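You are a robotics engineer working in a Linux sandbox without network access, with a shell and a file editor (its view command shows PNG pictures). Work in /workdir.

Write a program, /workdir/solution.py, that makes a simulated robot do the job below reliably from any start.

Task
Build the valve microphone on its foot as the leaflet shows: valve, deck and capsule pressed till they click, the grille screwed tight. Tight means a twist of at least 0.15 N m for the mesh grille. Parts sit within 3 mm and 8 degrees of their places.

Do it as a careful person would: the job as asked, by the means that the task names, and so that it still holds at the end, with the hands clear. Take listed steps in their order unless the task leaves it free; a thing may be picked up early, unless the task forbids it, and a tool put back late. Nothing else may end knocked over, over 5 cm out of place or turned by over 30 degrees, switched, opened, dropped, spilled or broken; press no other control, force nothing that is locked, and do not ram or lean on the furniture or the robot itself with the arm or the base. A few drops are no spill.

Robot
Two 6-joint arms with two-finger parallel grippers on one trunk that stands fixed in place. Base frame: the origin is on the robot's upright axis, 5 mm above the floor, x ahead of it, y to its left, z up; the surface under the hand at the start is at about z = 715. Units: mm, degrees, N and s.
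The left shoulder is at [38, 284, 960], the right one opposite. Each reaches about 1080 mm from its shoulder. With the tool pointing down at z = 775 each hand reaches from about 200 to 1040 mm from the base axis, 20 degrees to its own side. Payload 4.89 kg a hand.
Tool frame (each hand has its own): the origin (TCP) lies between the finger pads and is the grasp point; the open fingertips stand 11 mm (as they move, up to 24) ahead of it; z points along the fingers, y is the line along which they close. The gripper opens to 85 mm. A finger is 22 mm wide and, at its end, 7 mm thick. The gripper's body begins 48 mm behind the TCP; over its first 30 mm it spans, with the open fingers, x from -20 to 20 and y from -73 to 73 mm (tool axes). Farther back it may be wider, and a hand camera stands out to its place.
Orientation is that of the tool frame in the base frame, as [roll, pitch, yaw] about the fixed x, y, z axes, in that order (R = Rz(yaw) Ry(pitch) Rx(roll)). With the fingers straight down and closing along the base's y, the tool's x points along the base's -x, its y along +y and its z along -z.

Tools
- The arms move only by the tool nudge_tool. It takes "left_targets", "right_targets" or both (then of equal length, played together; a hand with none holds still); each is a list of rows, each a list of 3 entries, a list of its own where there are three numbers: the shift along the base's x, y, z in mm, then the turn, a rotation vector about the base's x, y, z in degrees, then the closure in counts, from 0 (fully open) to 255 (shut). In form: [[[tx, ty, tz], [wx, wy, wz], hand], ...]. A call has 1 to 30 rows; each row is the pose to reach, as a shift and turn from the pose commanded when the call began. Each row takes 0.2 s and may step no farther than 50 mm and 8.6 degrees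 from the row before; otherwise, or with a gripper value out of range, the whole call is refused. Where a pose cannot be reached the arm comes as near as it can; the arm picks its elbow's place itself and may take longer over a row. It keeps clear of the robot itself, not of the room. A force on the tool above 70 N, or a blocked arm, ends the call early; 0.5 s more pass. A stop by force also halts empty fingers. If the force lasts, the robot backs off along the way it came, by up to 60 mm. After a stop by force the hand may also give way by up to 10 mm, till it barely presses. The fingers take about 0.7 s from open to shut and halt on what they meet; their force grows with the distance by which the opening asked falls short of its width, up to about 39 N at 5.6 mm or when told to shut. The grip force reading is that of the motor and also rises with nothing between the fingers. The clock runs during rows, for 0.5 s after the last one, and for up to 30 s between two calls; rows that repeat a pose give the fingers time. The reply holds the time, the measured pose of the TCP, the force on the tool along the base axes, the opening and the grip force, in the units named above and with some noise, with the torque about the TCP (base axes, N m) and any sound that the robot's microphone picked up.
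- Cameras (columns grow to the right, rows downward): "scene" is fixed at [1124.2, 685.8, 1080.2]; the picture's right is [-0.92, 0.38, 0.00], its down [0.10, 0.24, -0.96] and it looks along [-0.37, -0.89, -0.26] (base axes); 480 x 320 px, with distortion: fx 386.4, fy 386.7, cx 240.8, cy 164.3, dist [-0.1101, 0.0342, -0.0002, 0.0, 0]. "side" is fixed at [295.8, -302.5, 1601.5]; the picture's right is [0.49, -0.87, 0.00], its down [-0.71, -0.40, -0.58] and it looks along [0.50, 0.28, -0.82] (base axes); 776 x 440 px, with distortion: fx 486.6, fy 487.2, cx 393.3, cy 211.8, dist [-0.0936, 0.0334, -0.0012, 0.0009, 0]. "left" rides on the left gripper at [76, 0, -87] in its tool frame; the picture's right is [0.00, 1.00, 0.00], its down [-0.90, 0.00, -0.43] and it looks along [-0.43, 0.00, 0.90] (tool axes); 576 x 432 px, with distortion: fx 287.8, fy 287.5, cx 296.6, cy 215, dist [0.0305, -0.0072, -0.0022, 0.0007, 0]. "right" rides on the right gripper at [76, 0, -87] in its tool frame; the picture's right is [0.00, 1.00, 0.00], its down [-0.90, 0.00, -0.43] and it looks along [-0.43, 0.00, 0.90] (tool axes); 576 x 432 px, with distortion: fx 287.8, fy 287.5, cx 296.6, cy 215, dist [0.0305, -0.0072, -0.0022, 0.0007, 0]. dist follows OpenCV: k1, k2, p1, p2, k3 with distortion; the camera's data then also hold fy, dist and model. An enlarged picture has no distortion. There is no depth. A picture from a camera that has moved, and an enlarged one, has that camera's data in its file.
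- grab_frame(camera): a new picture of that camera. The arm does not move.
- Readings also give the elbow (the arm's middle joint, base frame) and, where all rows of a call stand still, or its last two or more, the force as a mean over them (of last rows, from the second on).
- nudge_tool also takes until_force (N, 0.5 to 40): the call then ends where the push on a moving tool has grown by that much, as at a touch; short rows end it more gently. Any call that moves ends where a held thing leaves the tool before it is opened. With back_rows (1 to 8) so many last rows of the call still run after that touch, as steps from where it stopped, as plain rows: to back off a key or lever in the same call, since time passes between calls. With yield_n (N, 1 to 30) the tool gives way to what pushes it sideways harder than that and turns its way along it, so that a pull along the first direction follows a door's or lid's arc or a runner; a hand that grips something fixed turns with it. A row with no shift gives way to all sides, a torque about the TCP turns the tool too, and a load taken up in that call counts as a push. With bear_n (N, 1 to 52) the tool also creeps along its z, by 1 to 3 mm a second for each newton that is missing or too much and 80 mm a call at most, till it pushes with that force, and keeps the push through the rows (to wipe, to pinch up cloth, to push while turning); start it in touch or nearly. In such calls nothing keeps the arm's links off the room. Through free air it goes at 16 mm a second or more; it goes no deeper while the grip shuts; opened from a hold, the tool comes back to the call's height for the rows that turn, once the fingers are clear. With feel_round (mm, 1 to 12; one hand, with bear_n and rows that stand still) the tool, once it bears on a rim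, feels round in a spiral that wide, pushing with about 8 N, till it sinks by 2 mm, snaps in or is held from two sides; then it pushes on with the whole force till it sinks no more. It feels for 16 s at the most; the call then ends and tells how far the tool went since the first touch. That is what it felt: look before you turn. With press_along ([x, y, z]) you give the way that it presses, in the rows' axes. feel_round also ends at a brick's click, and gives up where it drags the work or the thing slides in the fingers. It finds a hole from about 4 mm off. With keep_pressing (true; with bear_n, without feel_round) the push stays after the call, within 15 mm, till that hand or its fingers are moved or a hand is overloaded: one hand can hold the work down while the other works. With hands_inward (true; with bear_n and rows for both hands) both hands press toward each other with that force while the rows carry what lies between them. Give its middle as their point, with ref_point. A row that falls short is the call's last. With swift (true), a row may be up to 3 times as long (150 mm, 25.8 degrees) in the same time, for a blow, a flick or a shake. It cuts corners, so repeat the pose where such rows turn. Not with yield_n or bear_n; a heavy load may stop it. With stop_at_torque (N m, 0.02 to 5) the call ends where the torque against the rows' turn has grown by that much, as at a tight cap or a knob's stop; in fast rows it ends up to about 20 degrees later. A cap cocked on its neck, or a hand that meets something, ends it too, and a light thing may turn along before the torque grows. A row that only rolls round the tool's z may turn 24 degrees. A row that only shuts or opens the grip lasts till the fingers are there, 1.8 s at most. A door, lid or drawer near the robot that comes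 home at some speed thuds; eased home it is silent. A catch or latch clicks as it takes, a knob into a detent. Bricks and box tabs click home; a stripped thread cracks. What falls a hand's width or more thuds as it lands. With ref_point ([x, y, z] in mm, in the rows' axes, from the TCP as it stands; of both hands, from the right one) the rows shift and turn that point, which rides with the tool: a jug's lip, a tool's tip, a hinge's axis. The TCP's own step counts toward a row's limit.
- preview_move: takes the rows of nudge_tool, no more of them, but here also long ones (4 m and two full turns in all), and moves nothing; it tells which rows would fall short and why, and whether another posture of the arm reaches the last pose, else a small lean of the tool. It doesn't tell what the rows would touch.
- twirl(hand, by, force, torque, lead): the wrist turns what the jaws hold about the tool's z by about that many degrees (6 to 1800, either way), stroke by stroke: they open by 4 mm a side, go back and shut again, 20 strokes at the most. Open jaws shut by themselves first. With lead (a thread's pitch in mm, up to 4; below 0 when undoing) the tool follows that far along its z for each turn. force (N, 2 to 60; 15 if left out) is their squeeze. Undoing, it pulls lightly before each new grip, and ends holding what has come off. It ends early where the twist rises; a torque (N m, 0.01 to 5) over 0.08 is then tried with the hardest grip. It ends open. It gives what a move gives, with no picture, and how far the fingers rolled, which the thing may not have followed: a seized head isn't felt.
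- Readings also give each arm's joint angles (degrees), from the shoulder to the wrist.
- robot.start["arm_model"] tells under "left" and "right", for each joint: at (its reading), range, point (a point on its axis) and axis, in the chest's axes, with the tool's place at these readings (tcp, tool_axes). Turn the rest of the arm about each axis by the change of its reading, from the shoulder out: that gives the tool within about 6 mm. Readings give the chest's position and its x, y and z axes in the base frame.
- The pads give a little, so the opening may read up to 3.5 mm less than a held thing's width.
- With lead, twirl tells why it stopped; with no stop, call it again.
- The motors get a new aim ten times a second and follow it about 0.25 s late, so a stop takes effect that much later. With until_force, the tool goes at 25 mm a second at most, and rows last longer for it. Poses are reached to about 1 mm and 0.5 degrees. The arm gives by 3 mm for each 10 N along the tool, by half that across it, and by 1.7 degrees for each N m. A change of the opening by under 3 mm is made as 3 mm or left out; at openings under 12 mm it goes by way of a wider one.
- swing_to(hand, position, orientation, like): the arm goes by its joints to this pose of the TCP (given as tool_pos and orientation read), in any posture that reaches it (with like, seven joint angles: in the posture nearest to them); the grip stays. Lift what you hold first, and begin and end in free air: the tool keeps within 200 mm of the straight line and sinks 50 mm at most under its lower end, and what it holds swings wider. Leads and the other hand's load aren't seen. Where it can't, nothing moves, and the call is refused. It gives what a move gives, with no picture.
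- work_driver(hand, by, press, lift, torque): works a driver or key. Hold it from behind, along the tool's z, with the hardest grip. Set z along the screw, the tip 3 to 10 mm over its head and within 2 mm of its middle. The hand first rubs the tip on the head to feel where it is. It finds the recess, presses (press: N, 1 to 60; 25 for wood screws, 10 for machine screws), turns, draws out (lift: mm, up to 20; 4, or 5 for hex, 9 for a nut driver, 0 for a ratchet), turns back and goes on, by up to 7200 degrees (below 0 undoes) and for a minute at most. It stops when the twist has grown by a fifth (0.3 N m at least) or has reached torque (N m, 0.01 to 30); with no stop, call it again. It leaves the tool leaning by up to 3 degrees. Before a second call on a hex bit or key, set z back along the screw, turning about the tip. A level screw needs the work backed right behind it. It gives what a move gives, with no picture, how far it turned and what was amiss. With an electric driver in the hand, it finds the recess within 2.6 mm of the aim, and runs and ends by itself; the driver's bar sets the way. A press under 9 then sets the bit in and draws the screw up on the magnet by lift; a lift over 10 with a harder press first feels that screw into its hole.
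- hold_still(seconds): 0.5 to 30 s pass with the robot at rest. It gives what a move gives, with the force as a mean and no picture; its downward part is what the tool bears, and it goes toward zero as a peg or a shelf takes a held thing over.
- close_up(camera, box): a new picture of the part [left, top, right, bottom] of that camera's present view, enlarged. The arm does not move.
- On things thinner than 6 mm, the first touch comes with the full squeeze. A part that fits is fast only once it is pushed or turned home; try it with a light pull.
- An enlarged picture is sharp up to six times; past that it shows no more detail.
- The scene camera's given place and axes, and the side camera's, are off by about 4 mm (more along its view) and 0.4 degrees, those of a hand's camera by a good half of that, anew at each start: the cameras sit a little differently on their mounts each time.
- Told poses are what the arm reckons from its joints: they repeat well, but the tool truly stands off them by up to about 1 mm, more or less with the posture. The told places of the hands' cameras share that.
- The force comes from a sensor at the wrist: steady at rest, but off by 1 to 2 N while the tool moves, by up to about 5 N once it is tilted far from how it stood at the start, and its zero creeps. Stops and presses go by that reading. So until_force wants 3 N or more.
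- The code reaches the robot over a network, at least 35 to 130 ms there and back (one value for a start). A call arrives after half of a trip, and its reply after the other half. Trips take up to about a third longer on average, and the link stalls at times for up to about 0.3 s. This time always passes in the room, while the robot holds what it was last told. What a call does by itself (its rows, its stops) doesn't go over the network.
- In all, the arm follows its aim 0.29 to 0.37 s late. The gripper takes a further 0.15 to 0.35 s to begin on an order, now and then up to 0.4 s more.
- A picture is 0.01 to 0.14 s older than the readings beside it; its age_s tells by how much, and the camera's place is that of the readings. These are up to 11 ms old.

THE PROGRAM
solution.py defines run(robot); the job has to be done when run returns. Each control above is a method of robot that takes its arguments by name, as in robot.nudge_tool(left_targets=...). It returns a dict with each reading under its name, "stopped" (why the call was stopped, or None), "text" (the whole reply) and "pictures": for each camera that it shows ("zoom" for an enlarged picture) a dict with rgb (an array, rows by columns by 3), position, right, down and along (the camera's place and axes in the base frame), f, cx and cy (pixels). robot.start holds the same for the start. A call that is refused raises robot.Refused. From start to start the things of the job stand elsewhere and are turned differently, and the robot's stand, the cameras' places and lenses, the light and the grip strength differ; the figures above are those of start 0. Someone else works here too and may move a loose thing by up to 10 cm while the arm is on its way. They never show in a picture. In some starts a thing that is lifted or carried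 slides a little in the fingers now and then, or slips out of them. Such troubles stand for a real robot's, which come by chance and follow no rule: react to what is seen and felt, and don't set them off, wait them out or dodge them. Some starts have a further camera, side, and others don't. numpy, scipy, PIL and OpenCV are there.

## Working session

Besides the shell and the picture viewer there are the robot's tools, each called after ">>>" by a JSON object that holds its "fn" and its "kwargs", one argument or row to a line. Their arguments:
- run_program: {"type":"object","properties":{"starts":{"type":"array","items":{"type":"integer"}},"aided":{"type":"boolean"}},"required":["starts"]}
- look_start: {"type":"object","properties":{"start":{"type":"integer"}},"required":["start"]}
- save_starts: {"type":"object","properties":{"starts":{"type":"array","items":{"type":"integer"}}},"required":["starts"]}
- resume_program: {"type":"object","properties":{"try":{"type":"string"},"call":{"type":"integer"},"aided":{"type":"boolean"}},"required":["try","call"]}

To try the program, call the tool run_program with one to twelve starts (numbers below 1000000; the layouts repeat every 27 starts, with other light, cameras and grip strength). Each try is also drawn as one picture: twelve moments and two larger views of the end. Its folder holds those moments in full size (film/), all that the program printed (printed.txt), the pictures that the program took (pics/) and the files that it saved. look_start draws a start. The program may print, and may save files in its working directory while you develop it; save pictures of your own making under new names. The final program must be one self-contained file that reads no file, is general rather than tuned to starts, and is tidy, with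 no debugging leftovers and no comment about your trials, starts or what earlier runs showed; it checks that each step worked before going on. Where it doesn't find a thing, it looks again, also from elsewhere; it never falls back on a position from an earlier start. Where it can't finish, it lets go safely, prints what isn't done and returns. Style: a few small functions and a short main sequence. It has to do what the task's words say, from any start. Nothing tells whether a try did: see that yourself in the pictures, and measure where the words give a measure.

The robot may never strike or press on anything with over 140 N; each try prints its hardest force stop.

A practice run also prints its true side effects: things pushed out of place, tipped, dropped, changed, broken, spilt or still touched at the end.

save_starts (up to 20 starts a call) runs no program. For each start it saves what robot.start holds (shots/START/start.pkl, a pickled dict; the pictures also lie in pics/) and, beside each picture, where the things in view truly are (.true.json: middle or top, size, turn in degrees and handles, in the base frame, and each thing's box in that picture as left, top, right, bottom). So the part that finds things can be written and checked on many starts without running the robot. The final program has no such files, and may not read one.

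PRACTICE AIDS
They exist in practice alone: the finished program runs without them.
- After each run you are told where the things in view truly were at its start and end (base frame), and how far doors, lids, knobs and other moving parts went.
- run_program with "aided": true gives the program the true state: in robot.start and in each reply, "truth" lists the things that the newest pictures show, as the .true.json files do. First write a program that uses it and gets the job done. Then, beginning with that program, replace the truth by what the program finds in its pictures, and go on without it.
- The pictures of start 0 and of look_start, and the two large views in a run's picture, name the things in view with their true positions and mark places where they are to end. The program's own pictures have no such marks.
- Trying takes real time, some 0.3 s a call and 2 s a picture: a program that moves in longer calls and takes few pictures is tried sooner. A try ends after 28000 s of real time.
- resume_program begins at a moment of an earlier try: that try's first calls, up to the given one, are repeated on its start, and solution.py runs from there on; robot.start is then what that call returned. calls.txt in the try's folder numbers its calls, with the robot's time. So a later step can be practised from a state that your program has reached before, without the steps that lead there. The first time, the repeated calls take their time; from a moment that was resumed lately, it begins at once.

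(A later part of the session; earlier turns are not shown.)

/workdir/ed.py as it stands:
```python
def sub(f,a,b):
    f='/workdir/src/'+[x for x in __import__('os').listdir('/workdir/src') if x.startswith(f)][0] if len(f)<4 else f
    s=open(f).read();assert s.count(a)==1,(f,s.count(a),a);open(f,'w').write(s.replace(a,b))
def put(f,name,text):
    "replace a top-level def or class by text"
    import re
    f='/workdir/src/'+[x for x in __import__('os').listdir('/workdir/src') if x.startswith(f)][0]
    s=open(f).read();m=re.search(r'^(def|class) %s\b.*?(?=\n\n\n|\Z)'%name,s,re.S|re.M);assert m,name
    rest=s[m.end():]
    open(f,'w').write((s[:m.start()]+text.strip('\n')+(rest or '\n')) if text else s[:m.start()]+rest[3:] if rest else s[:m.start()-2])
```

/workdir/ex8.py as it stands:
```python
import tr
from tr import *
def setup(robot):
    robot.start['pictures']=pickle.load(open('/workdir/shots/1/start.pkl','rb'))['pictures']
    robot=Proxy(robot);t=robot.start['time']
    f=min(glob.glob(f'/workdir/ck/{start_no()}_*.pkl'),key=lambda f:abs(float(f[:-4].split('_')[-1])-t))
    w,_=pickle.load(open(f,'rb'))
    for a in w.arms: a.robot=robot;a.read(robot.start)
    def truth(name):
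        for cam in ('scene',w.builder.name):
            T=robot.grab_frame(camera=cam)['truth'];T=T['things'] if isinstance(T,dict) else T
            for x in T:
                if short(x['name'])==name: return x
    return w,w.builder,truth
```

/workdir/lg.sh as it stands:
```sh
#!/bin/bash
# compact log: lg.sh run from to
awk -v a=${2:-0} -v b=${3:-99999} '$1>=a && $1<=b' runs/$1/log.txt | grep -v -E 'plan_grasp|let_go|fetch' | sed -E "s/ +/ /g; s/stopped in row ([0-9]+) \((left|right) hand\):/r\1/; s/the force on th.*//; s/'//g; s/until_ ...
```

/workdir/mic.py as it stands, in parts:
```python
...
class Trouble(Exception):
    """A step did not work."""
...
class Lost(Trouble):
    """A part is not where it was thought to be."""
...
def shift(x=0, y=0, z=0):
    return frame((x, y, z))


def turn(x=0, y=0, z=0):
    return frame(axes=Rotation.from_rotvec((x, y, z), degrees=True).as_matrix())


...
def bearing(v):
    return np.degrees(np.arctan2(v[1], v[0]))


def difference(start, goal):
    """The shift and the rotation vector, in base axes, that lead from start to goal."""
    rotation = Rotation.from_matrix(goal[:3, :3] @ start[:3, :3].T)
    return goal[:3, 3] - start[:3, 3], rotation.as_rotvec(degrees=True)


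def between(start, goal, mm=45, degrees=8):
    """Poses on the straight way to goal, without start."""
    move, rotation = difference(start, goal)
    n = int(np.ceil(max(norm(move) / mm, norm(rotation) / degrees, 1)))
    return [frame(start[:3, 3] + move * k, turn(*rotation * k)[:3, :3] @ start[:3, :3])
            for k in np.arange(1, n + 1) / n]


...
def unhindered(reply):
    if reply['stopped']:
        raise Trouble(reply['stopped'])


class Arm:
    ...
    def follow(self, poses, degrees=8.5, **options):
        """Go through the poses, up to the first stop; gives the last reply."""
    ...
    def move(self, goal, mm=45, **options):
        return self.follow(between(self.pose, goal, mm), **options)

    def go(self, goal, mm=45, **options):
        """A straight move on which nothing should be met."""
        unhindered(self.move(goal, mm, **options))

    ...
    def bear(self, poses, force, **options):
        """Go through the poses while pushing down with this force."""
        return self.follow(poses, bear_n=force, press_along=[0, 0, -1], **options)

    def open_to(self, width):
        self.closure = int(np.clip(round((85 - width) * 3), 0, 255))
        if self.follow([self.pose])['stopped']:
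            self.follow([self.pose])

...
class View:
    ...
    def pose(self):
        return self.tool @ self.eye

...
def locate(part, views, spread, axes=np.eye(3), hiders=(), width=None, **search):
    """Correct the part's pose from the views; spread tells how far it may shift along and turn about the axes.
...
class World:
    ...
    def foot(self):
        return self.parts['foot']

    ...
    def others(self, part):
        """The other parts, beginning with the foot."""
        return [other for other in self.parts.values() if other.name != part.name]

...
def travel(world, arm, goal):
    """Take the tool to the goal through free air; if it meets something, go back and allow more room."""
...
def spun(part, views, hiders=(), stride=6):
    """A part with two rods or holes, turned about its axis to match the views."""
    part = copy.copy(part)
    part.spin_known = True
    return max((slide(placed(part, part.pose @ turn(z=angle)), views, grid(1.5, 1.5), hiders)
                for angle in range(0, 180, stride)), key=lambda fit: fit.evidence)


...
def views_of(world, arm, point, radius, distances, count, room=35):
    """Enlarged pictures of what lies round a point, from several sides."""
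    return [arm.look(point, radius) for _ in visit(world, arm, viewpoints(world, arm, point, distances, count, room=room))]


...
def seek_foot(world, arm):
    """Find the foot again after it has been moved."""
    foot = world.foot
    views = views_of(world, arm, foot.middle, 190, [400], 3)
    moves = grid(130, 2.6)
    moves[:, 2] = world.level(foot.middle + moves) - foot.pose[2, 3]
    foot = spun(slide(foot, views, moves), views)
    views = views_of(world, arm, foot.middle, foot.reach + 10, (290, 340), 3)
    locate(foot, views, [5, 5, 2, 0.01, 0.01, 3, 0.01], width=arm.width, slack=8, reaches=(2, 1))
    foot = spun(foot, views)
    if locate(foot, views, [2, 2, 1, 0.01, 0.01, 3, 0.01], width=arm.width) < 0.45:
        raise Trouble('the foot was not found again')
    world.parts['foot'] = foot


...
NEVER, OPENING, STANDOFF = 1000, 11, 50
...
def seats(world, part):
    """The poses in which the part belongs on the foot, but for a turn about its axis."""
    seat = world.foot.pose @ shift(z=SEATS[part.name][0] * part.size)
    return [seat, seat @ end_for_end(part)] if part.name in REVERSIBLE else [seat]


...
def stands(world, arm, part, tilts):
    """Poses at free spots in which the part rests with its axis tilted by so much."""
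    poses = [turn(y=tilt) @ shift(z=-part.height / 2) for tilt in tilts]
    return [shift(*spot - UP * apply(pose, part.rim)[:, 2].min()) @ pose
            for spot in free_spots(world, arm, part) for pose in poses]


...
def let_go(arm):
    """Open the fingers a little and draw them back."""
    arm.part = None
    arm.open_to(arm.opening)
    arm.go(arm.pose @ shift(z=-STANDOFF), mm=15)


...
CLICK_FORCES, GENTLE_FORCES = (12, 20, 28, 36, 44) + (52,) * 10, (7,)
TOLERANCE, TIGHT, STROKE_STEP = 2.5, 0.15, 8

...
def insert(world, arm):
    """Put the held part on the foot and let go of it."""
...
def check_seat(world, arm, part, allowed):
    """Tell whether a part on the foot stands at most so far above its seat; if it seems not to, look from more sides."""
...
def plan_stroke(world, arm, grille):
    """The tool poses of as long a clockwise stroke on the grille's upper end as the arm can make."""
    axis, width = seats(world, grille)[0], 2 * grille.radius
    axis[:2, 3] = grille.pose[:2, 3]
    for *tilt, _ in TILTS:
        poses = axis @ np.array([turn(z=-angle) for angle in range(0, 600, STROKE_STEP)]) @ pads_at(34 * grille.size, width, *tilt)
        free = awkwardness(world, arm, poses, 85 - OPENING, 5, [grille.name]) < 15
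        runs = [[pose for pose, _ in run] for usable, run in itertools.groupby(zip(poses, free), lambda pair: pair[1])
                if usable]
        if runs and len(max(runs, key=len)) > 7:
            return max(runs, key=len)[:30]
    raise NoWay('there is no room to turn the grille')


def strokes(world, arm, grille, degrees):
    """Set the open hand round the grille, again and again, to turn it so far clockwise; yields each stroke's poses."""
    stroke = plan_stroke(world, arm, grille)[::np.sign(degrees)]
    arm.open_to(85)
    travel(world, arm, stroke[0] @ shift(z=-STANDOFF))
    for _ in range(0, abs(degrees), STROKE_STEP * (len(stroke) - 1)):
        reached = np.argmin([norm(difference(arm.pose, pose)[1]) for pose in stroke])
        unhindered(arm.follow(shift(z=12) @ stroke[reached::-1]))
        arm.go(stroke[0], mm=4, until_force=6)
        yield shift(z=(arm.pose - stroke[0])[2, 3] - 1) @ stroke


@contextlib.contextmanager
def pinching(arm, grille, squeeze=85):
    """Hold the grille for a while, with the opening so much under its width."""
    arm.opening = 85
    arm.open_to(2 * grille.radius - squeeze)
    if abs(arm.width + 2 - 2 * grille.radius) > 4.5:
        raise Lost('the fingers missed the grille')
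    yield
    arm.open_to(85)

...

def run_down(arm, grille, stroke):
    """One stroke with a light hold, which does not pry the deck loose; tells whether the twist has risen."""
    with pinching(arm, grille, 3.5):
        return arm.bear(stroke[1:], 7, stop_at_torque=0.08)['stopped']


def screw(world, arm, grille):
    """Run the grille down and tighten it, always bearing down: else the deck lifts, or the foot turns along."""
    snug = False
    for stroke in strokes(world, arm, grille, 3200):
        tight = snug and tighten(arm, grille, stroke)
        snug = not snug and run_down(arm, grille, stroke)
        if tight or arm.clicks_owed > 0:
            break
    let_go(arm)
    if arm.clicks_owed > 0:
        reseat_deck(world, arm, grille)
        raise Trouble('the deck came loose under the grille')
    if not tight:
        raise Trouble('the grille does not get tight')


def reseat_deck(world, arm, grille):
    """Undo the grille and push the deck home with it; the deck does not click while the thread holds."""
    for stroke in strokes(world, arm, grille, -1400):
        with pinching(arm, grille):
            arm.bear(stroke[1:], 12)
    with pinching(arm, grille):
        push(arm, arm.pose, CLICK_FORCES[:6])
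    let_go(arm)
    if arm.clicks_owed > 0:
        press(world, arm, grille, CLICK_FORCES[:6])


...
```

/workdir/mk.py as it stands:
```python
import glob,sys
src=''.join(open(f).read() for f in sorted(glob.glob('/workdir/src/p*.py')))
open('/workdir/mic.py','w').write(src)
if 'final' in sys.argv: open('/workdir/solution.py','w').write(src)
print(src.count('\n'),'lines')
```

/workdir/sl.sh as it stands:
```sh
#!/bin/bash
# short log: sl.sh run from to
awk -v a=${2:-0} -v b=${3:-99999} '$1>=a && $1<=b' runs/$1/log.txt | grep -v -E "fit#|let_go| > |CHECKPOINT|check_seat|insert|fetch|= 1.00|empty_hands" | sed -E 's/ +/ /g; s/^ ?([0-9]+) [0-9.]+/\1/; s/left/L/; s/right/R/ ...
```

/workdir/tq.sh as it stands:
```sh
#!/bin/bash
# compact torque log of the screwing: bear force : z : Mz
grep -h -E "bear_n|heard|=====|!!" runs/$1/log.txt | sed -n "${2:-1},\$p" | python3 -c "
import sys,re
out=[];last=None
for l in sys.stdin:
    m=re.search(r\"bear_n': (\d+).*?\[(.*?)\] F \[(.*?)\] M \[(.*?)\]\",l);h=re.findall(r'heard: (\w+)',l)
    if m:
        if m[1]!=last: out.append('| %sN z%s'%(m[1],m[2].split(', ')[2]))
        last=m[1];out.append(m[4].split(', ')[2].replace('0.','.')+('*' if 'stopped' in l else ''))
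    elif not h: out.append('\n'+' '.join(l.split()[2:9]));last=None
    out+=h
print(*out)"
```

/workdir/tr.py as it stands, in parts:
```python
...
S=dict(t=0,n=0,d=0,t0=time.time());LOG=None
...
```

```bash
cd /workdir; ./sl.sh 076_start38 395; ./tq.sh 076_start38 | grep -A30 "===== grille" | cut -c1-420; for s in 29 31 32 34 36 38 40 42 44 45; do echo -n "$s: snaps $(grep -c 'heard: snap' runs/076_start$s/log.txt) pops $(grep -c 'heard: pop' runs/076_start$s/log.txt); "; done
```

```text
401 ===== grille|401 examine L grille|406 pick L grille 8/7 f1|414 lower L|430 screw L grille|506 reseat_deck L grille|571 !! Trouble the deck came loose under the grille|575 ===== grille|575 screw L grille|584 reseat_deck L grille|650 !! Trouble the deck came loose under the grille|652 seek_foot L|667 !! Trouble the foot was not found again|669 ===== grille|669 screw L grille|678 reseat_deck L grille|743 !! Trouble the deck came loose under the grille|745 Traceback (most recent call last):
===== grille | 9N z927.3 -.03 pop snap | 7N z942.9 .01 .03 .03 .05 .03 .03 pop snap .04 pop snap .03 .03 -.1* | 16N z943.5 .1 .12 .15 .13 pop .14 .15 .15 .16 .18 .19 .19 .2 .19 .2 .2 .19 .29 1.0 | 12N z943.5 -.02 -.04 -.02 -.03 -.05 -.04 -.03 -.04 -.03 -.04 -.05 .0 | 20N z944.0 -.01 | 28N z944.0 .01 snap | 5N z944.1 .0 
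!! Trouble the deck came loose under 
===== grille | 7N z942.9 .02 pop | 12N z944.1 -.05 -.03 -.06 -.05 -.05 -.04 -.07 -.04 -.04 -.05 -.06 .0 | 20N z943.3 .0 | 28N z943.2 .0 | 36N z943.2 -.01 snap | 5N z943.6 -.02 
!! Trouble the deck came loose under 
!! Trouble the foot was not found 
===== grille | 7N z942.5 .05 pop | 12N z944.5 -.04 -.04 -.05 -.05 -.05 -.07 -.06 -.04 -.05 -.06 -.07 -.01 | 20N z943.6 -.02 | 28N z943.7 .0 snap | 5N z943.8 .0 
!! Trouble the deck came loose under
29: snaps 5 pops 2; 31: snaps 3 pops 0; 32: snaps 4 pops 1; 34: snaps 5 pops 2; 36: snaps 3 pops 0; 38: snaps 9 pops 6; 40: snaps 5 pops 2; 42: snaps 3 pops 0; 44: snaps 3 pops 0; 45: snaps 3 pops 0; 
```

```bash
cd /workdir && W=150 ./lg.sh 076_start38 408 445; grep -B3 -A1 "heard" runs/076_start38/log.txt | awk '$1<400' | grep -E "bear_n|heard" | sed -E 's/ +/ /g' | cut -c1-140
```

```text
 409 719.0 fit#162 pick grille 1 0.70 [-0. 0.49 -0.29] [0. -0. -0.] sw -0.36
 409 719.0 fit#164 pick grille 3 0.66 [-0.01 0.09 -0.31] [-0. 0. 0.] sw -0.25
 413 725.9 fit#165 fit_in_hand grille 1 0.69 [-0.79 0.07 -0.67] [-0.01 -0.01 0.] sw -0.17
 413 725.9 fit#166 fit_in_hand grille 1 0.69 [-0.83 0.07 -0.63] [-0.01 -0.01 0.] sw -0.20
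 414 728.5 insert left
 414 728.5 lower left
 417 732.7 fit#167 fit_in_hand grille 1 0.77 [0.08 0.03 -0.12] [0.03 0.04 -0.] sw -0.17
 417 732.7 fit#168 fit_in_hand grille 1 0.77 [0.09 0.03 -0.13] [0.05 0.04 -0.] sw -0.17
 418 732.7 fit#169 check_foot foot 1 0.82 [-0.23 -0.2 -0.02] [-0. -0. -0.21] sw -0.18
 420 734.7 fit#170 fit_in_hand grille 1 0.75 [0. 0. -0.01] [0.04 0.01 -0.] sw -0.17
 420 734.7 fit#171 fit_in_hand grille 1 0.74 [-0.01 0. -0.] [0.05 0.01 -0.] sw -0.17
 421 734.7 fit#172 check_foot foot 1 0.77 [-0.05 0.19 -0.03] [-0. -0.01 -0.21] sw -0.42
 423 737.3 > l {uf: 4} [759.4,-122.6,932.3] F [0.9,1.1,1.7] M [-0.19,0.14,0.0] w 49.1 r4 
 424 738.8 > l {uf: 9} [759.3,-122.5,932.2] F [1.0,1.0,1.5] M [-0.12,0.11,0.01] w 49.1 r5 
 425 740.2 > l {uf: 9} [759.2,-122.5,932.1] F [0.7,1.1,1.9] M [-0.16,0.1,0.0] w 49.1 r4 
 426 757.5 > heard: pop l {bear_n: 9,feel_round: 1.5} [759.6,-123.3,927.3] F [1.8,2.8,8.6] M [-0.11,-0.04,-0.03] w 49.1 
 427 758.9 > l {uf: 9} [759.4,-123.5,927.2] F [0.9,0.7,1.3] M [-0.24,-0.02,-0.03] w 49.1 r4 
 428 760.0 > heard: snap l {} [758.9,-123.3,927.0] F [0.7,1.6,1.0] M [-0.25,0.11,-0.01] w 61.6 
 429 761.5 check_seat left grille 9.00
 430 761.5 fit#173 check_seat grille 1 0.75 [-0.16 0.49 0.77] [-0.55 -0.3 0.] sw -0.11
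 430 761.5 screw left grille
 436 775.1 > l {bear_n: 7,stop_at_torque: 0.08} [758.9,-122.8,942.9] F [-1.6,-0.4,6.8] M [-0.13,0.16,0.01] w 49.7 
 441 788.1 > l {bear_n: 7,stop_at_torque: 0.08} [759.1,-122.2,944.1] F [1.9,-1.1,6.1] M [-0.11,0.13,0.03] w 49.9 
 238 383.4 > heard: snap l {'bear_n': 12} [759.6, -123.0, 888.9] F [0.7, 0.9, 12.3] M [-0.15, 0.09, 0.01] w 0.0 
 239 386.1 > l {'bear_n': 5} [759.4, -123.0, 889.0] F [0.6, 1.3, 6.2] M [-0.17, 0.08, 0.03] w 0.0 
 276 458.7 > l {'bear_n': 12} [757.2, -122.3, 919.4] F [1.0, 1.2, 11.6] M [-0.14, 0.26, -0.02] w 0.0 
 277 461.4 > l {'bear_n': 20} [757.0, -122.4, 918.8] F [-1.2, 0.9, 19.8] M [-0.14, 0.43, -0.05] w 0.0 
 278 464.1 > l {'bear_n': 28} [757.0, -122.1, 918.3] F [-2.3, 1.7, 28.3] M [-0.05, 0.47, -0.03] w 0.0 
 279 466.8 > heard: snap l {'bear_n': 36} [757.4, -122.6, 917.8] F [-2.2, 0.5, 35.7] M [-0.09, 0.48, 0.01] w 0.0 
 280 469.5 > l {'bear_n': 5} [757.6, -122.3, 918.0] F [0.5, -0.9, 4.8] M [-0.23, 0.16, 0.0] w 0.0 
 336 585.2 > l {'bear_n': 20} [758.6, -121.4, 931.8] F [-0.7, 2.5, 19.8] M [-0.05, 0.3, -0.03] w 0.0 
 337 587.9 > l {'bear_n': 28} [757.8, -121.4, 930.7] F [-1.6, 2.4, 27.5] M [0.03, 0.35, -0.02] w 0.0 
 338 590.6 > l {'bear_n': 36} [757.8, -121.4, 930.7] F [-1.8, 2.5, 35.7] M [0.09, 0.39, -0.01] w 0.0 
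 339 593.3 > heard: snap l {'bear_n': 44} [758.3, -121.8, 930.4] F [-1.2, 2.2, 43.7] M [0.12, 0.46, 0.02] w 0.0 
 340 596.0 > l {'bear_n': 5} [758.4, -121.4, 930.8] F [2.5, -0.8, 4.3] M [-0.15, 0.09, -0.02] w 0.0 
```

```bash
cd /workdir && W=130 ./lg.sh 076_start38 446 512 | sed 's/,stop_at_torque: 0.08//' | awk 'NR<16 || NR>24'; W=130 ./lg.sh 076_start38 562 590; W=130 ./lg.sh 076_start38 650 680; grep -h "heard: snap" runs/076_start*/log.txt | grep -v bear_n | wc -l; for s in 29 31 32 34 36 38 40 42 44 45; do echo -n "$s deck: "; awk '/===== deck/{f=1} /===== capsule/{f=0} f' runs/076_start$s/log.txt | grep snap | grep -o -E "\{.*\}" | paste -sd' '; done
```

```text
 446 801.8 > l {bear_n: 7} [759.4,-122.3,943.0] F [-2.0,-0.8,5.7] M [-0.13,0.09,0.03] w 49.7 
 451 815.7 > l {bear_n: 7} [759.1,-122.7,943.0] F [1.7,-1.0,6.9] M [-0.13,0.09,0.05] w 49.7 
 456 828.4 > l {bear_n: 7} [759.2,-122.0,943.2] F [1.8,-3.7,5.5] M [-0.04,0.05,0.03] w 49.7 
 461 842.7 > heard: pop l {bear_n: 7} [759.9,-121.4,943.8] F [-1.0,0.7,7.9] M [-0.18,-0.08,0.03] w 49.9 
 462 844.4 > heard: snap l {} [759.9,-121.3,943.8] F [0.4,1.2,0.9] M [-0.16,0.04,0.0] w 85.3 
 466 856.0 > heard: pop l {bear_n: 7} [759.2,-122.6,943.1] F [-1.8,0.7,7.7] M [-0.09,0.2,0.04] w 49.9 
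 467 857.7 > heard: snap l {} [759.3,-122.5,943.2] F [0.2,0.3,0.8] M [-0.02,0.0,0.0] w 84.8 
 471 868.9 > l {bear_n: 7} [759.2,-122.3,942.7] F [-0.3,-1.1,7.6] M [0.04,0.11,0.03] w 49.9 
 476 882.4 > l {bear_n: 7} [759.2,-122.2,942.9] F [1.1,-1.1,7.1] M [-0.12,0.03,0.03] w 49.9 
 481 893.5 > l {bear_n: 7} [758.1,-122.5,944.0] F [0.0,-0.8,1.1] M [-0.09,0.07,-0.1] w 49.9 r7 the torque gre
 486 902.0 > l {bear_n: 16} [758.5,-122.8,943.5] F [3.8,-1.8,16.1] M [0.09,0.45,0.1] w 48.9 
 487 903.3 > l {bear_n: 16} [758.5,-122.8,943.5] F [1.1,1.0,16.0] M [0.2,0.39,0.12] w 48.9 
 488 904.6 > l {bear_n: 16} [758.5,-122.8,943.5] F [1.0,1.4,17.5] M [0.19,0.46,0.15] w 48.9 
 489 905.9 > heard: pop l {bear_n: 16} [758.6,-122.5,943.4] F [-0.6,4.4,15.4] M [0.09,0.27,0.13] w 48.9 
 490 907.2 > l {bear_n: 16} [758.5,-122.7,943.4] F [-0.5,5.3,16.0] M [0.18,0.34,0.14] w 48.9 
 500 920.1 > l {bear_n: 16} [758.7,-123.3,943.1] F [-0.5,4.0,16.8] M [0.11,0.11,0.2] w 48.9 
 501 921.4 > l {bear_n: 16} [758.6,-123.1,943.1] F [0.7,2.8,16.3] M [-0.03,-0.01,0.19] w 48.9 
 502 922.7 > l {bear_n: 16} [758.6,-123.3,943.1] F [1.8,2.6,15.9] M [-0.01,-0.06,0.29] w 48.9 
 503 924.0 > l {bear_n: 16} [758.6,-123.1,943.1] F [1.8,1.5,16.3] M [-0.06,0.08,1.0] w 48.9 
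 506 928.1 reseat_deck left grille
 512 941.9 > l {bear_n: 12} [758.2,-124.3,943.5] F [-1.1,0.6,12.4] M [-0.22,-0.08,-0.02] w 49.1 
 562 1080.1 > l {bear_n: 12} [758.2,-124.1,943.6] F [0.3,1.0,11.6] M [-0.1,-0.05,-0.05] w 49.1 
 565 1087.1 > l {bear_n: 12} [758.1,-124.1,944.0] F [-0.7,1.7,12.3] M [-0.07,-0.06,0.0] w 49.1 
 566 1089.8 > l {bear_n: 20} [758.1,-124.4,944.0] F [-0.8,2.6,18.8] M [-0.15,-0.01,-0.01] w 49.1 
 567 1092.5 > heard: snap l {bear_n: 28} [758.2,-124.4,944.0] F [-0.7,2.8,27.3] M [-0.07,0.14,0.01] w 49.1 
 568 1095.2 > l {bear_n: 5} [758.5,-124.5,944.1] F [-0.3,1.6,5.2] M [-0.21,-0.15,0.0] w 49.1 
 571 1099.7 !! Trouble the deck came loose under the grille
 571 1099.7 empty_hands
 575 1104.7 ===== grille
 575 1104.7 screw left grille
 581 1114.9 > heard: pop l {bear_n: 7,stop_at_torque: 0.08} [759.2,-123.3,942.9] F [0.3,-1.2,6.8] M [-0.23,-0.03,0.02] w 49.1 
 584 1119.2 reseat_deck left grille
 590 1130.0 > l {bear_n: 12} [758.6,-123.1,944.1] F [-0.4,2.4,11.6] M [-0.09,0.1,-0.05] w 49.1 
 650 1289.2 !! Trouble the deck came loose under the grille
 650 1289.2 empty_hands
 652 1291.1 seek_foot left
 667 1329.0 fit#175 seek_foot foot 3 0.43 [-0.16 -0.38 -0.13] [0. -0.01 -1.94] sw -0.42
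 667 1329.0 fit#177 seek_foot foot 3 0.43 [-0.03 -0. 0.13] [-0. -0. -0.08] sw -0.42
 667 1329.0 !! Trouble the foot was not found again
 667 1329.0 empty_hands
 669 1333.0 ===== grille
 669 1333.0 screw left grille
 675 1346.1 > heard: pop l {bear_n: 7,stop_at_torque: 0.08} [759.5,-122.8,942.5] F [-1.6,1.1,6.5] M [-0.18,-0.07,0.05] w 49.7 
 678 1350.4 reseat_deck left grille
19
29 deck: {'bear_n': 12}
31 deck: {'bear_n': 52}
32 deck: {'bear_n': 20}
34 deck: {'bear_n': 36}
36 deck: {'bear_n': 52}
38 deck: {'bear_n': 36}
40 deck: {'bear_n': 12}
42 deck: {'until_force': 4}
44 deck: {'until_force': 4}
45 deck: {'bear_n': 28}
```

```bash
cd /workdir && grep -l "yield_n" runs/*/solution.py | head; grep -l "twirl" runs/*/solution.py | paste -sd' '; cat > solution.py <<'EOF'
import sys;sys.path.insert(0,'/workdir')
from ex8 import *
def run(robot):
    w,arm,truth=setup(robot)
    g=w.parts['grille'];g.pose=shift(z=2)@seats(w,g)[0];arm.clicks_owed=0
    st=plan_stroke(w,arm,g);P=st[np.argmin([norm(difference(arm.pose,p)[1]) for p in st])]
    print('axis',g.pose[:3,3],'rods',bearing(w.foot.pose[:3,0]),'tool y',bearing(P[:3,1]),truth('grille'),truth('deck'))
    def s(): return 'F%s M%s'%((arm.force-F0).round(0),(arm.torque-M0))
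    for nm,d in [('x',shift(1.2)),('-x',shift(-1.2)),('y',shift(y=1.2)),('-y',shift(y=-1.2)),('rx',turn(x=.7)),('ry',turn(y=.7)),('z',shift(z=1.2))]:
        arm.go(shift(z=10)@P);arm.go(P,mm=2.5);F0,M0=arm.force,arm.torque
        arm.open_to(0);out=[s()]
        Q=P.copy()
        for k in range(10):
            if arm.clicks_owed: break
            Q=shift(*Q[:3,3])@d@shift(*-Q[:3,3])@Q
            arm.follow([shift(*arm.pose[:3,3])@d@shift(*-arm.pose[:3,3])@arm.pose]*3);out.append(s())
        popped=arm.clicks_owed
        arm.follow([P]*3)
        arm.open_to(85)
        print(nm,len(out)-1,'pop' if popped else 'held',out[0],'..',*out[-2:],'owed',arm.clicks_owed,flush=True)
        if arm.clicks_owed: print(truth('grille'),truth('deck'));break
EOF
```

```text
runs/063_start3/solution.py
```

>>> {"fn": "resume_program", "kwargs": {
  "try": "076_start38",
  "call": 457,
  "aided": true
}}

```text
start 38: the program ran to its end; ended at 930 s after 74 calls; force stops 0; side effects: none; picture: runs/077_start38/film.png
truly, at the start (base frame, mm): transformer can middle [966.0, -27.0, 741.0], turned -4.0 degrees; round circuit card middle [947.0, -170.0, 748.0], turned 169.0 degrees; trim ring middle [616.0, -25.0, 746.0], turned -130.0 degrees; body tube middle [655.0, -203.0, 785.0], turned -94.0 degrees; foam windscreen middle [582.0, -134.0, 768.0], turned 88.0 degrees; miniature valve middle [861.0, -130.0, 764.0], turned 176.0 degrees; capsule deck middle [731.0, -22.0, 747.0], turned 18.0 degrees; microphone capsule middle [1013.0, -162.0, 740.0], turned -138.0 degrees; mesh grille middle [504.0, -124.0, 756.0], turned -77.0 degrees; coiled lead middle [343.0, -483.0, 1140.0], turned -94.0 degrees; yellow duster middle [427.0, -280.0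, 747.0], its own corners [[333.0, -274.0, 731.0], [439.0, -266.0, 731.0], [518.0, -353.0, 731.0], [341.0, -339.0, 731.0]], 30% lying open
truly, at the end (base frame, mm): transformer can middle [760.0, -126.0, 805.0], turned -65.0 degrees; round circuit card middle [761.0, -125.0, 823.0], turned 172.0 degrees; trim ring middle [761.0, -125.0, 792.0], turned -138.0 degrees; body tube middle [760.0, -126.0, 841.0], turned -86.0 degrees; foam windscreen middle [643.0, -134.0, 768.0], turned 93.0 degrees; miniature valve middle [761.0, -125.0, 843.0], turned -156.0 degrees; capsule deck middle [761.0, -126.0, 884.0], turned -8.0 degrees; microphone capsule middle [761.0, -126.0, 896.0], turned 161.0 degrees; mesh grille middle [761.0, -126.0, 913.0], turned -35.0 degrees; microphone foot middle [761.0, -126.0, 811.0], turned 172.0 degrees; microphone job board middle [758.0, -147.0, 735.0], turned 176.0 degrees; capsule holder middle [854.0, -225.0, 746.0], turned 176.0 degrees; coiled lead middle [343.0, -483.0, 1140.0], turned -94.0 degrees; microphone leaflet middle [778.0, -461.0, 863.0], turned 175.0 degrees; yellow duster middle [427.0, -280.0, 747.0], its own corners [[333.0, -274.0, 731.0], [439.0, -266.0, 731.0], [518.0, -353.0, 731.0], [341.0, -339.0, 731.0]], 30% lying open
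axis [ 759.19 -122.8   887.72] rods 175.95261141403282 tool y -14.047408605438466 {'name': 'mesh grille', 'centre': [759.0, -123.0, 913.0], 'size': [50.0, 50.0, 52.0], 'yaw': -35.0, 'tilt': 0, 'foot_top_z': [887.0, 939.0]} {'name': 'capsule deck', 'centre': [759.0, -123.0, 884.0], 'size': [41.0, 41.0, 19.0], 'yaw': -4.0, 'tilt': 0, 'foot_top_z': [874.0, 893.0]}
x 10 held F[ 1. -1.  0.] M[ 0.04  0.02 -0.01] .. F[-11.  -1.   5.] M[0.07 0.58 0.01] F[-11.  -1.   5.] M[0.04 0.67 0.03] owed 0
-x 10 held F[ 5. -2.  2.] M[ 0.    0.05 -0.03] .. F[11. -2.  4.] M[-0.09 -0.8  -0.01] F[11. -2.  3.] M[-0.1  -0.85 -0.02] owed 0
y 10 held F[-2. -1.  3.] M[0.07 0.09 0.  ] .. F[ 0. -8.  3.] M[-0.38 -0.1   0.02] F[ 1. -9.  4.] M[-0.33 -0.06  0.  ] owed 0
-y 10 held F[-2.  3. -0.] M[-0.07  0.06  0.  ] .. F[ 0. 10.  5.] M[ 0.29  0.15 -0.04] F[1. 9. 5.] M[ 0.37  0.07 -0.04] owed 0
rx 0 pop F[ 4. -1.  1.] M[-0.1  -0.17  0.01] .. F[ 4. -1.  1.] M[-0.1  -0.17  0.01] owed 0
ry 0 pop F[3. 1. 2.] M[ 0.06 -0.06 -0.01] .. F[3. 1. 2.] M[ 0.06 -0.06 -0.01] owed 1
{'name': 'mesh grille', 'centre': [761.0, -126.0, 913.0], 'size': [50.0, 50.0, 52.0], 'yaw': -35.0, 'tilt': 0, 'foot_top_z': [887.0, 939.0]} {'name': 'capsule deck', 'centre': [761.0, -126.0, 884.0], 'size': [41.0, 41.0, 19.0], 'yaw': -8.0, 'tilt': 0, 'foot_top_z': [874.0, 893.0]}
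```

```bash
cd /workdir && cat runs/063_start3/solution.py; cut -c1-260 runs/063_start3/printed.txt | head -30; ls runs | grep -E "^06[0-6]" | paste -sd' '; grep -l "twirl" runs/*/calls.txt | paste -sd' '
```

```text
import sys;sys.path.insert(0,'/workdir')
from ex7 import *
def run(robot):
    w,arm,g,say=setup(robot,538.8);arm.clicks_owed=0
    check_seat(w,arm,g,9)
    for name,low,squeeze,force,opt in (('top light',33,3,12,{}),('yield',14,60,12,dict(yield_n=1)),('light',14,3,12,{}),('top',33,60,12,{}),('20N',14,60,20,{}),('base',14,60,12,{})):
        HOLDS['grille'][0]=(24.28,low,False,0);out=[]
        try:
            for k,(poses,zero) in enumerate(strokes(w,arm,g,900)):
                if squeeze<9: arm.open_to(arm.opening);arm.open_to(48.56*w.size-squeeze)
                ff=S['last'][arm.name+'_finger_force'];F=[]
                for part in (poses[1:15],poses[15:],poses[:14:-1],poses[14:2:-1]):
                    arm.bear(part,force,**opt);F.append((norm(arm.force[:2]),norm(arm.torque[:2])))
                p=arm.clicks_owed;arm.open_to(arm.opening);out.append('%d%d F%.1f M%.2f'%(p,arm.clicks_owed,*np.max(F,0)))
                if arm.clicks_owed>0: break
        except Trouble as e: out.append(str(e)[:99])
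        let_go(arm);print(name,ff,*out,sep=' | ')
        if arm.clicks_owed>0:
            HOLDS['grille'][0]=(24.28,14,False,0);reseat_deck(w,arm,g);print('reseated',arm.clicks_owed)
            if arm.clicks_owed: break
top light | 18.6 | 00 F4.0 M0.11 | 00 F4.4 M0.13 | 00 F2.0 M0.19 | 00 F3.8 M0.14
yield | 50.7 | 10 F3.1 M0.24 | 10 F1.6 M0.19 | 10 F1.3 M0.15 | 11 F1.7 M0.15
reseated 0
light | 19.2 | 11 F2.6 M0.10
reseated 0
top | 51.0 | 11 F2.1 M0.31
Traceback (most recent call last):
  File "solution.py", line 19, in run
    HOLDS['grille'][0]=(24.28,14,False,0);reseat_deck(w,arm,g);print('reseated',arm.clicks_owed)
                                          ~~~~~~~~~~~^^^^^^^^^
  File "/workdir/mic.py", line 1617, in reseat_deck
    for poses, _ in strokes(world, arm, grille, -1):
                    ~~~~~~~^^^^^^^^^^^^^^^^^^^^^^^^
  File "/workdir/mic.py", line 1572, in strokes
    travel(world, arm, stroke[0] @ shift(z=-STANDOFF))
    ~~~~~~^^^^^^^^^^^^^^^^^^^^^^^^^^^^^^^^^^^^^^^^^^^^
  File "/workdir/mic.py", line 804, in travel
    way = route(world, arm, goal)
  File "/workdir/mic.py", line 799, in route
    raise NoWay('no clear way for the %s arm' % arm.name)
mic.NoWay: no clear way for the left arm
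060_start8 061_start8 062_start8 063_start3 064_start3 065_start3 066_start14 066_start15 066_start16 066_start17 066_start18 066_start19
runs/012_start15/calls.txt runs/043_start2/calls.txt
```

```bash
cd /workdir && cat > solution.py <<'EOF'
import sys;sys.path.insert(0,'/workdir')
from ex8 import *
def run(robot):
    w,arm,truth=setup(robot)
    g=w.parts['grille'];g.pose=shift(z=2)@seats(w,g)[0];arm.clicks_owed=0
    st=np.array(plan_stroke(w,arm,g));D=2*g.radius;print(len(st))
    def home():
        k=np.argmin([norm(difference(arm.pose,p)[1]) for p in st]);arm.open_to(85)
        arm.follow(shift(z=22)@st[k::-1])
    def tg(): t=truth('grille');return 'z%d y%d'%(t['centre'][2],t['yaw'])
    def pinch(sq,force,dz=0,step=1):
        def f():
            arm.go(shift(z=dz)@st[0],mm=4,until_force=6);s=shift(z=(arm.pose-st[0])[2,3]-(1 if force else 0))@st
            arm.open_to(D-sq);o='f%.0f'%S['last'][arm.name+'_finger_force']+'!'*arm.clicks_owed
            for part in (s[step::step],s[-2::-step]):
                arm.bear(part,force,degrees=24) if force else arm.follow(part,degrees=24)
                o+=' %d'%arm.clicks_owed
            return o
        return f
    def palm(width,force):
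        def f():
            arm.open_to(width);arm.move(st[0],mm=2.5,until_force=4);s=shift(z=(arm.pose-st[0])[2,3]-1)@st;o=tg()
            for part in (s[1:],s[-2::-1]):
                arm.bear(shift(z=(arm.pose-part[0])[2,3])@part,force);o+=' %d %s'%(arm.clicks_owed,tg())
            arm.go(shift(z=15)@arm.pose,mm=5)
            return o
        return f
    for nm,f in [('palm30',palm(30,12)),('sq2',pinch(2,7)),('nobear',pinch(3.5,0)),('cur',pinch(3.5,7)),('b16',pinch(3.5,16))]:
        out=[]
        for k in range(5):
            home();o=f();arm.open_to(85);out.append(o+' ->%d'%arm.clicks_owed)
            if arm.clicks_owed: break
        print(nm,*out,sep=' | ',flush=True)
        if arm.clicks_owed:
            let_go(arm);reseat_deck(w,arm,g);print('reseated',arm.clicks_owed,tg())
            for k in range(4):
                home();arm.open_to(30);arm.move(st[0],mm=2.5,until_force=4);arm.bear(shift(z=(arm.pose-st[0])[2,3]-1)@st[1:],12);arm.go(shift(z=15)@arm.pose,mm=5)
                print(' palm',arm.clicks_owed,tg(),truth('grille')['tilt'],end='')
            if arm.clicks_owed: break
EOF
```

```text
(no output)
```

>>> {"fn": "resume_program", "kwargs": {
  "try": "076_start38",
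  "call": 457,
  "aided": true
}}

```text
start 38: the program ran to its end; ended at 1217 s after 195 calls; force stops 0; side effects: none; picture: runs/078_start38/film.png
truly, at the start (base frame, mm): transformer can middle [966.0, -27.0, 741.0], turned -4.0 degrees; round circuit card middle [947.0, -170.0, 748.0], turned 169.0 degrees; trim ring middle [616.0, -25.0, 746.0], turned -130.0 degrees; body tube middle [655.0, -203.0, 785.0], turned -94.0 degrees; foam windscreen middle [582.0, -134.0, 768.0], turned 88.0 degrees; miniature valve middle [861.0, -130.0, 764.0], turned 176.0 degrees; capsule deck middle [731.0, -22.0, 747.0], turned 18.0 degrees; microphone capsule middle [1013.0, -162.0, 740.0], turned -138.0 degrees; mesh grille middle [504.0, -124.0, 756.0], turned -77.0 degrees; coiled lead middle [343.0, -483.0, 1140.0], turned -94.0 degrees; yellow duster middle [427.0, -280.0, 747.0], its own corners [[333.0, -274.0, 731.0], [439.0, -266.0, 731.0], [518.0, -353.0, 731.0], [341.0, -339.0, 731.0]], 30% lying open
truly, at the end (base frame, mm): trim ring middle [760.0, -122.0, 792.0], turned -134.0 degrees; body tube middle [760.0, -123.0, 841.0], turned -82.0 degrees; foam windscreen middle [643.0, -134.0, 768.0], turned 93.0 degrees; mesh grille middle [760.0, -123.0, 913.0], turned -43.0 degrees; microphone foot middle [760.0, -123.0, 811.0], turned 176.0 degrees; microphone job board middle [758.0, -147.0, 735.0], turned 176.0 degrees; capsule holder middle [855.0, -225.0, 746.0], turned 176.0 degrees; coiled lead middle [343.0, -483.0, 1140.0], turned -94.0 degrees; microphone leaflet middle [778.0, -461.0, 863.0], turned 175.0 degrees; yellow duster middle [427.0, -280.0, 747.0], its own corners [[333.0, -274.0, 731.0], [439.0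, -266.0, 731.0], [518.0, -353.0, 731.0], [341.0, -339.0, 731.0]], 30% lying open
18
palm30 | z913 y-35 0 z912 y-168 0 z913 y-33 ->0 | z913 y-33 0 z912 y-169 0 z913 y-34 ->0 | z913 y-34 0 z912 y-169 0 z913 y-34 ->0 | z913 y-34 0 z912 y-165 0 z913 y-31 ->0 | z913 y-31 0 z912 y-166 0 z913 y-31 ->0
sq2 | f25 0 0 ->0 | f11 0 0 ->0 | f11 0 0 ->0 | f10 0 0 ->0 | f10 0 0 ->0
nobear | f17 0 0 ->0 | f18 0 0 ->0 | f18 0 0 ->0 | f18 0 0 ->0 | f18 1 1 ->0
cur | f18 0 1 ->0 | f18 0 0 ->0 | f19 0 0 ->0 | f18 0 0 ->0 | f18 0 0 ->0
b16 | f19 0 0 ->0 | f18 0 0 ->0 | f18 0 0 ->0 | f18 0 0 ->0 | f13 0 0 ->0
```

```bash
cd /workdir; cat > solution.py <<'EOF'
import sys;sys.path.insert(0,'/workdir')
from ex8 import *
def run(robot):
    w,arm,truth=setup(robot)
    g=w.parts['grille'];g.pose=shift(z=2)@seats(w,g)[0];arm.clicks_owed=0
    st=np.array(plan_stroke(w,arm,g));D=2*g.radius;print(len(st))
    arm.open_to(35*w.size);travel(w,arm,shift(z=40)@st[0])
    def tg(): t=truth('grille');return 'z%d y%d t%d'%(t['centre'][2],t['yaw'],t['tilt'])
    def stroke(force):
        k=np.argmin([norm(difference(arm.pose,p)[1]) for p in st])
        arm.follow(shift(z=28)@st[[k,*range(k,-1,-1)]]);z=arm.torque[2]
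        arm.move(st[0],mm=2.5,until_force=4);h=(arm.pose-st[0])[2,3]
        arm.bear(shift(z=h-1)@st[[0]*4+list(range(len(st)))],force)
        print(force,'h%.1f'%h,tg(),'M',arm.torque-(0,0,z),'F',arm.force,arm.width,arm.clicks_owed,flush=True);return arm.torque[2]-z
    print(tg())
    for k in range(14):
        if stroke(12)>.1: break
    for f in (12,20,30,40,40): stroke(f)
    arm.go(shift(z=50)@arm.pose);print(truth('foot'))
EOF
```

```text
(no output)
```

>>> {"fn": "resume_program", "kwargs": {
  "try": "076_start38",
  "call": 430,
  "aided": true
}}

```text
start 38: the program ran to its end; ended at 934 s after 65 calls; force stops 0; side effects: none; picture: runs/079_start38/film.png
truly, at the start (base frame, mm): transformer can middle [966.0, -27.0, 741.0], turned -4.0 degrees; round circuit card middle [947.0, -170.0, 748.0], turned 169.0 degrees; trim ring middle [616.0, -25.0, 746.0], turned -130.0 degrees; body tube middle [655.0, -203.0, 785.0], turned -94.0 degrees; foam windscreen middle [582.0, -134.0, 768.0], turned 88.0 degrees; miniature valve middle [861.0, -130.0, 764.0], turned 176.0 degrees; capsule deck middle [731.0, -22.0, 747.0], turned 18.0 degrees; microphone capsule middle [1013.0, -162.0, 740.0], turned -138.0 degrees; mesh grille middle [504.0, -124.0, 756.0], turned -77.0 degrees; coiled lead middle [343.0, -483.0, 1140.0], turned -94.0 degrees; yellow duster middle [427.0, -280.0, 747.0], its own corners [[333.0, -274.0, 731.0], [439.0, -266.0, 731.0], [518.0, -353.0, 731.0], [341.0, -339.0, 731.0]], 30% lying open
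truly, at the end (base frame, mm): transformer can middle [781.0, -120.0, 805.0], turned -86.0 degrees; round circuit card middle [781.0, -120.0, 823.0], turned 152.0 degrees; trim ring middle [781.0, -121.0, 792.0], turned -160.0 degrees; body tube middle [780.0, -120.0, 841.0], turned -136.0 degrees; foam windscreen middle [643.0, -134.0, 768.0], turned 93.0 degrees; miniature valve middle [781.0, -120.0, 843.0], turned -177.0 degrees; capsule deck middle [924.0, -323.0, 754.0], turned -158.0 degrees; microphone capsule middle [929.0, -334.0, 754.0], turned 22.0 degrees; mesh grille middle [935.0, -348.0, 755.0], turned -155.0 degrees; microphone foot middle [781.0, -121.0, 811.0], turned 152.0 degrees; microphone job board middle [758.0, -147.0, 735.0], turned 176.0 degrees; capsule holder middle [855.0, -225.0, 746.0], turned 176.0 degrees; coiled lead middle [343.0, -483.0, 1140.0], turned -94.0 degrees; microphone leaflet middle [777.0, -461.0, 863.0], turned 175.0 degrees; yellow duster middle [427.0, -280.0, 747.0], its own corners [[333.0, -274.0, 731.0], [439.0, -266.0, 731.0], [518.0, -353.0, 731.0], [341.0, -339.0, 731.0]], 30% lying open
18
z915 y-76 t0
12 h17.6 z914 y148 t0 M [-0.13  0.2   0.03] F [-1.3 -0.4 12.6] 36.9 0
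12 h17.1 z914 y12 t0 M [-0.04  0.2   0.03] F [-0.3 -0.1 11.3] 37.2 0
12 h16.6 z913 y-124 t0 M [-0.06  0.13  0.03] F [-1.4 -1.4 12. ] 37.2 0
12 h16.4 z913 y100 t0 M [-0.12  0.08  0.04] F [-0.8 -2.3 10.5] 37.2 0
12 h16.0 z913 y-36 t0 M [-0.04  0.18  0.02] F [-0.3 -0.2 11.2] 37.2 0
12 h15.5 z912 y-171 t0 M [-0.04  0.07  0.03] F [-0.3 -0.5 10.4] 37.2 0
12 h15.3 z912 y54 t0 M [-0.02 -0.06  0.02] F [-2.7 -0.3 11.8] 37.7 0
12 h14.8 z911 y-81 t0 M [-0.09  0.    0.02] F [ 0.4 -0.9 10.7] 37.2 0
12 h14.3 z911 y143 t0 M [0.   0.15 0.03] F [-0.2 -0.1 10.5] 37.2 0
12 h14.0 z911 y86 t0 M [0.03 0.08 0.16] F [-3.4 -0.5 12.2] 37.2 0
12 h13.8 z911 y86 t0 M [0.01 0.11 0.11] F [-2.3  2.  11.2] 35.9 0
20 h14.2 z911 y82 t0 M [-0.09  0.4   0.28] F [-7.2 -7.1 18.3] 36.9 0
30 h14.0 z917 y62 t20 M [-0.1   0.11 -0.04] F [-1.2  0.4 11.5] 37.7 1
40 h19.9 z918 y42 t21 M [-0.37 -0.13  0.18] F [ 6.1 17.  35.6] 41.1 1
40 h-0.5 z755 y-155 t89 M [-0.03 -0.19  0.  ] F [ 6.7 -2.3 10.9] 38.0 1
{'name': 'microphone foot', 'centre': [781.0, -121.0, 811.0], 'size': [121.0, 121.0, 140.0], 'yaw': 152.0, 'tilt': 0, 'foot_top_z': [741.0, 881.0]}
```

```bash
cd /workdir; cat > e2.py <<'EOF'
from ed import *
put('p9','strokes','''
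def strokes(world, arm, grille, degrees):
    """Bring the hand over the grille, again and again, to turn it so far clockwise; yields the stroke's poses."""
    stroke, arm.opening = plan_stroke(world, arm, grille)[::np.sign(degrees)], 85
    travel(world, arm, stroke[0] @ shift(z=-STANDOFF))
    for _ in range(0, abs(degrees), STROKE_STEP * (len(stroke) - 1)):
        reached = np.argmin([norm(difference(arm.pose, pose)[1]) for pose in stroke])
        unhindered(arm.follow(shift(z=30) @ stroke[reached::-1]))
        yield stroke
''')
sub('p9','''@contextlib.contextmanager
def pinching(arm, grille, squeeze=85):
    """Hold the grille for a while, with the opening so much under its width."""
    arm.opening = 85
    arm.open_to(2 * grille.radius - squeeze)
    if abs(arm.width + 2 - 2 * grille.radius) > 4.5:
        raise Lost('the fingers missed the grille')
    yield
''','''def at_height(arm, poses):
    """The poses, brought to just under the height at which the tool stands."""
    return shift(z=(arm.pose - poses[0])[2, 3] - 1) @ poses


@contextlib.contextmanager
def pinching(arm, grille, pose, squeeze=85):
    """Hold the grille for a while from this tool pose, with the opening so much under its width."""
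    arm.open_to(85)
    arm.go(pose, mm=4, until_force=6)
    arm.open_to(2 * grille.radius - squeeze)
    if abs(arm.width + 2 - 2 * grille.radius) > 4.5:
        raise Lost('the fingers missed the grille')
    yield
''')
put('p9','tighten','''
def tighten(arm, grille, stroke, squeeze):
    """Turn on in small steps till the twist at rest is well above what is asked; tells whether it got there."""
    twists, zero = [0, TIGHT], arm.torque[2]
    with pinching(arm, grille, stroke[0], squeeze):
        poses = at_height(arm, stroke)
        for pair in zip(poses, poses[1:]):
            for pose in between(*pair, degrees=1.2 if twists[-1] > SNUG else STROKE_STEP):
                unhindered(arm.bear([pose] * 3, 16))
                twists.append(arm.torque[2] - zero)
                if min(twists[-10:]) > 1.5 * TIGHT or twists[-1] > 2.5 * TIGHT:
                    return True
    return False
''')
put('p9','run_down','''
def run_down(arm, grille, stroke):
    """One stroke with the fingertips on the grille's top, as a grip may pry the deck loose; tells whether it is snug."""
    zero = arm.torque[2]
    arm.open_to(1.25 * grille.radius)
    if not arm.move(shift(z=6) @ stroke[0], mm=2.5, until_force=4)['stopped']:
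        raise Lost('the fingers missed the grille')
    stopped = arm.bear(at_height(arm, stroke[:1] * 4 + stroke), 10, stop_at_torque=SNUG)['stopped']
    twist = arm.torque[2] - zero
    arm.go(shift(z=20) @ arm.pose)
    return twist > (SNUG / 2 if stopped else SNUG)
''')
put('p9','screw','''
def screw(world, arm, grille):
    """Run the grille down and tighten it, always bearing down: else the deck lifts, or the foot turns along."""
    for stroke in strokes(world, arm, grille, THREAD + 300):
        if arm.clicks_owed > 0 or run_down(arm, grille, stroke):
            break
    for k, stroke in enumerate(strokes(world, arm, grille, THREAD)):
        if arm.clicks_owed > 0 or tighten(arm, grille, stroke, squeeze=3.5 + k):
            break
    else:
        raise Trouble('the grille does not get tight')
    let_go(arm)
    if arm.clicks_owed > 0:
        reseat_deck(world, arm, grille)
        raise Trouble('the deck came loose under the grille')
''')
sub('p9','''    for stroke in strokes(world, arm, grille, -1400):
        with pinching(arm, grille):
            arm.bear(stroke[1:], 12)
    with pinching(arm, grille):
''','''    for stroke in strokes(world, arm, grille, -THREAD):
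        with pinching(arm, grille, stroke[0]):
            arm.bear(at_height(arm, stroke), 12)
    with pinching(arm, grille, stroke[-1]):
''')
sub('p9',"return max(runs, key=len)[:30]","return max(runs, key=len)[:26]")
sub('p9',"TOLERANCE, TIGHT, STROKE_STEP = 2.5, 0.15, 8","TOLERANCE, SNUG, TIGHT, THREAD, STROKE_STEP = 2.5, 0.06, 0.15, 1400, 8")
sub('p9',"poses, 85 - OPENING, 5, [grille.name])","poses, 85 - OPENING, 30, [grille.name])")
sub('p7','''    locate(foot, views, [5, 5, 2, 0.01, 0.01, 3, 0.01], width=arm.width, slack=8, reaches=(2, 1))
    foot = spun(foot, views)
    if locate(foot, views, [2, 2, 1, 0.01, 0.01, 3, 0.01], width=arm.width) < 0.45:
''','''    locate(foot, views, [5, 5, 2, 0.01, 0.01, 3, 0.01], hiders=others, width=arm.width, slack=8, reaches=(2, 1))
    foot = spun(foot, views)
    if locate(foot, views, [2, 2, 1, 0.01, 0.01, 3, 0.01], hiders=others, width=arm.width) < 0.45:
''')
sub('p7','''    foot = world.foot
    views = views_of(world, arm, foot.middle, 190''','''    foot, others = world.foot, world.others(world.foot)
    views = views_of(world, arm, foot.middle, 190''')
EOF
python3 e2.py && python3 mk.py; cat > solution.py <<'EOF'
import sys;sys.path.insert(0,'/workdir')
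from ex8 import *
def run(robot):
    w,arm,truth=setup(robot)
    g=w.parts['grille'];g.pose=shift(z=4)@seats(w,g)[0];arm.clicks_owed=0
    check_seat(w,arm,g,9)
    for k in range(3):
        try: screw(w,arm,g)
        except Trouble as e: print(e)
        t=truth('grille');print(t['centre'],t['yaw'],truth('foot')['yaw'],arm.clicks_owed)
        if k==0: seek_foot(w,arm)
        if k<2:
            for stroke in strokes(w,arm,g,-200):
                with pinching(arm,g,stroke[0],3.5): arm.bear(at_height(arm,stroke),16)
            let_go(arm)
EOF
```

```text
1807 lines
```

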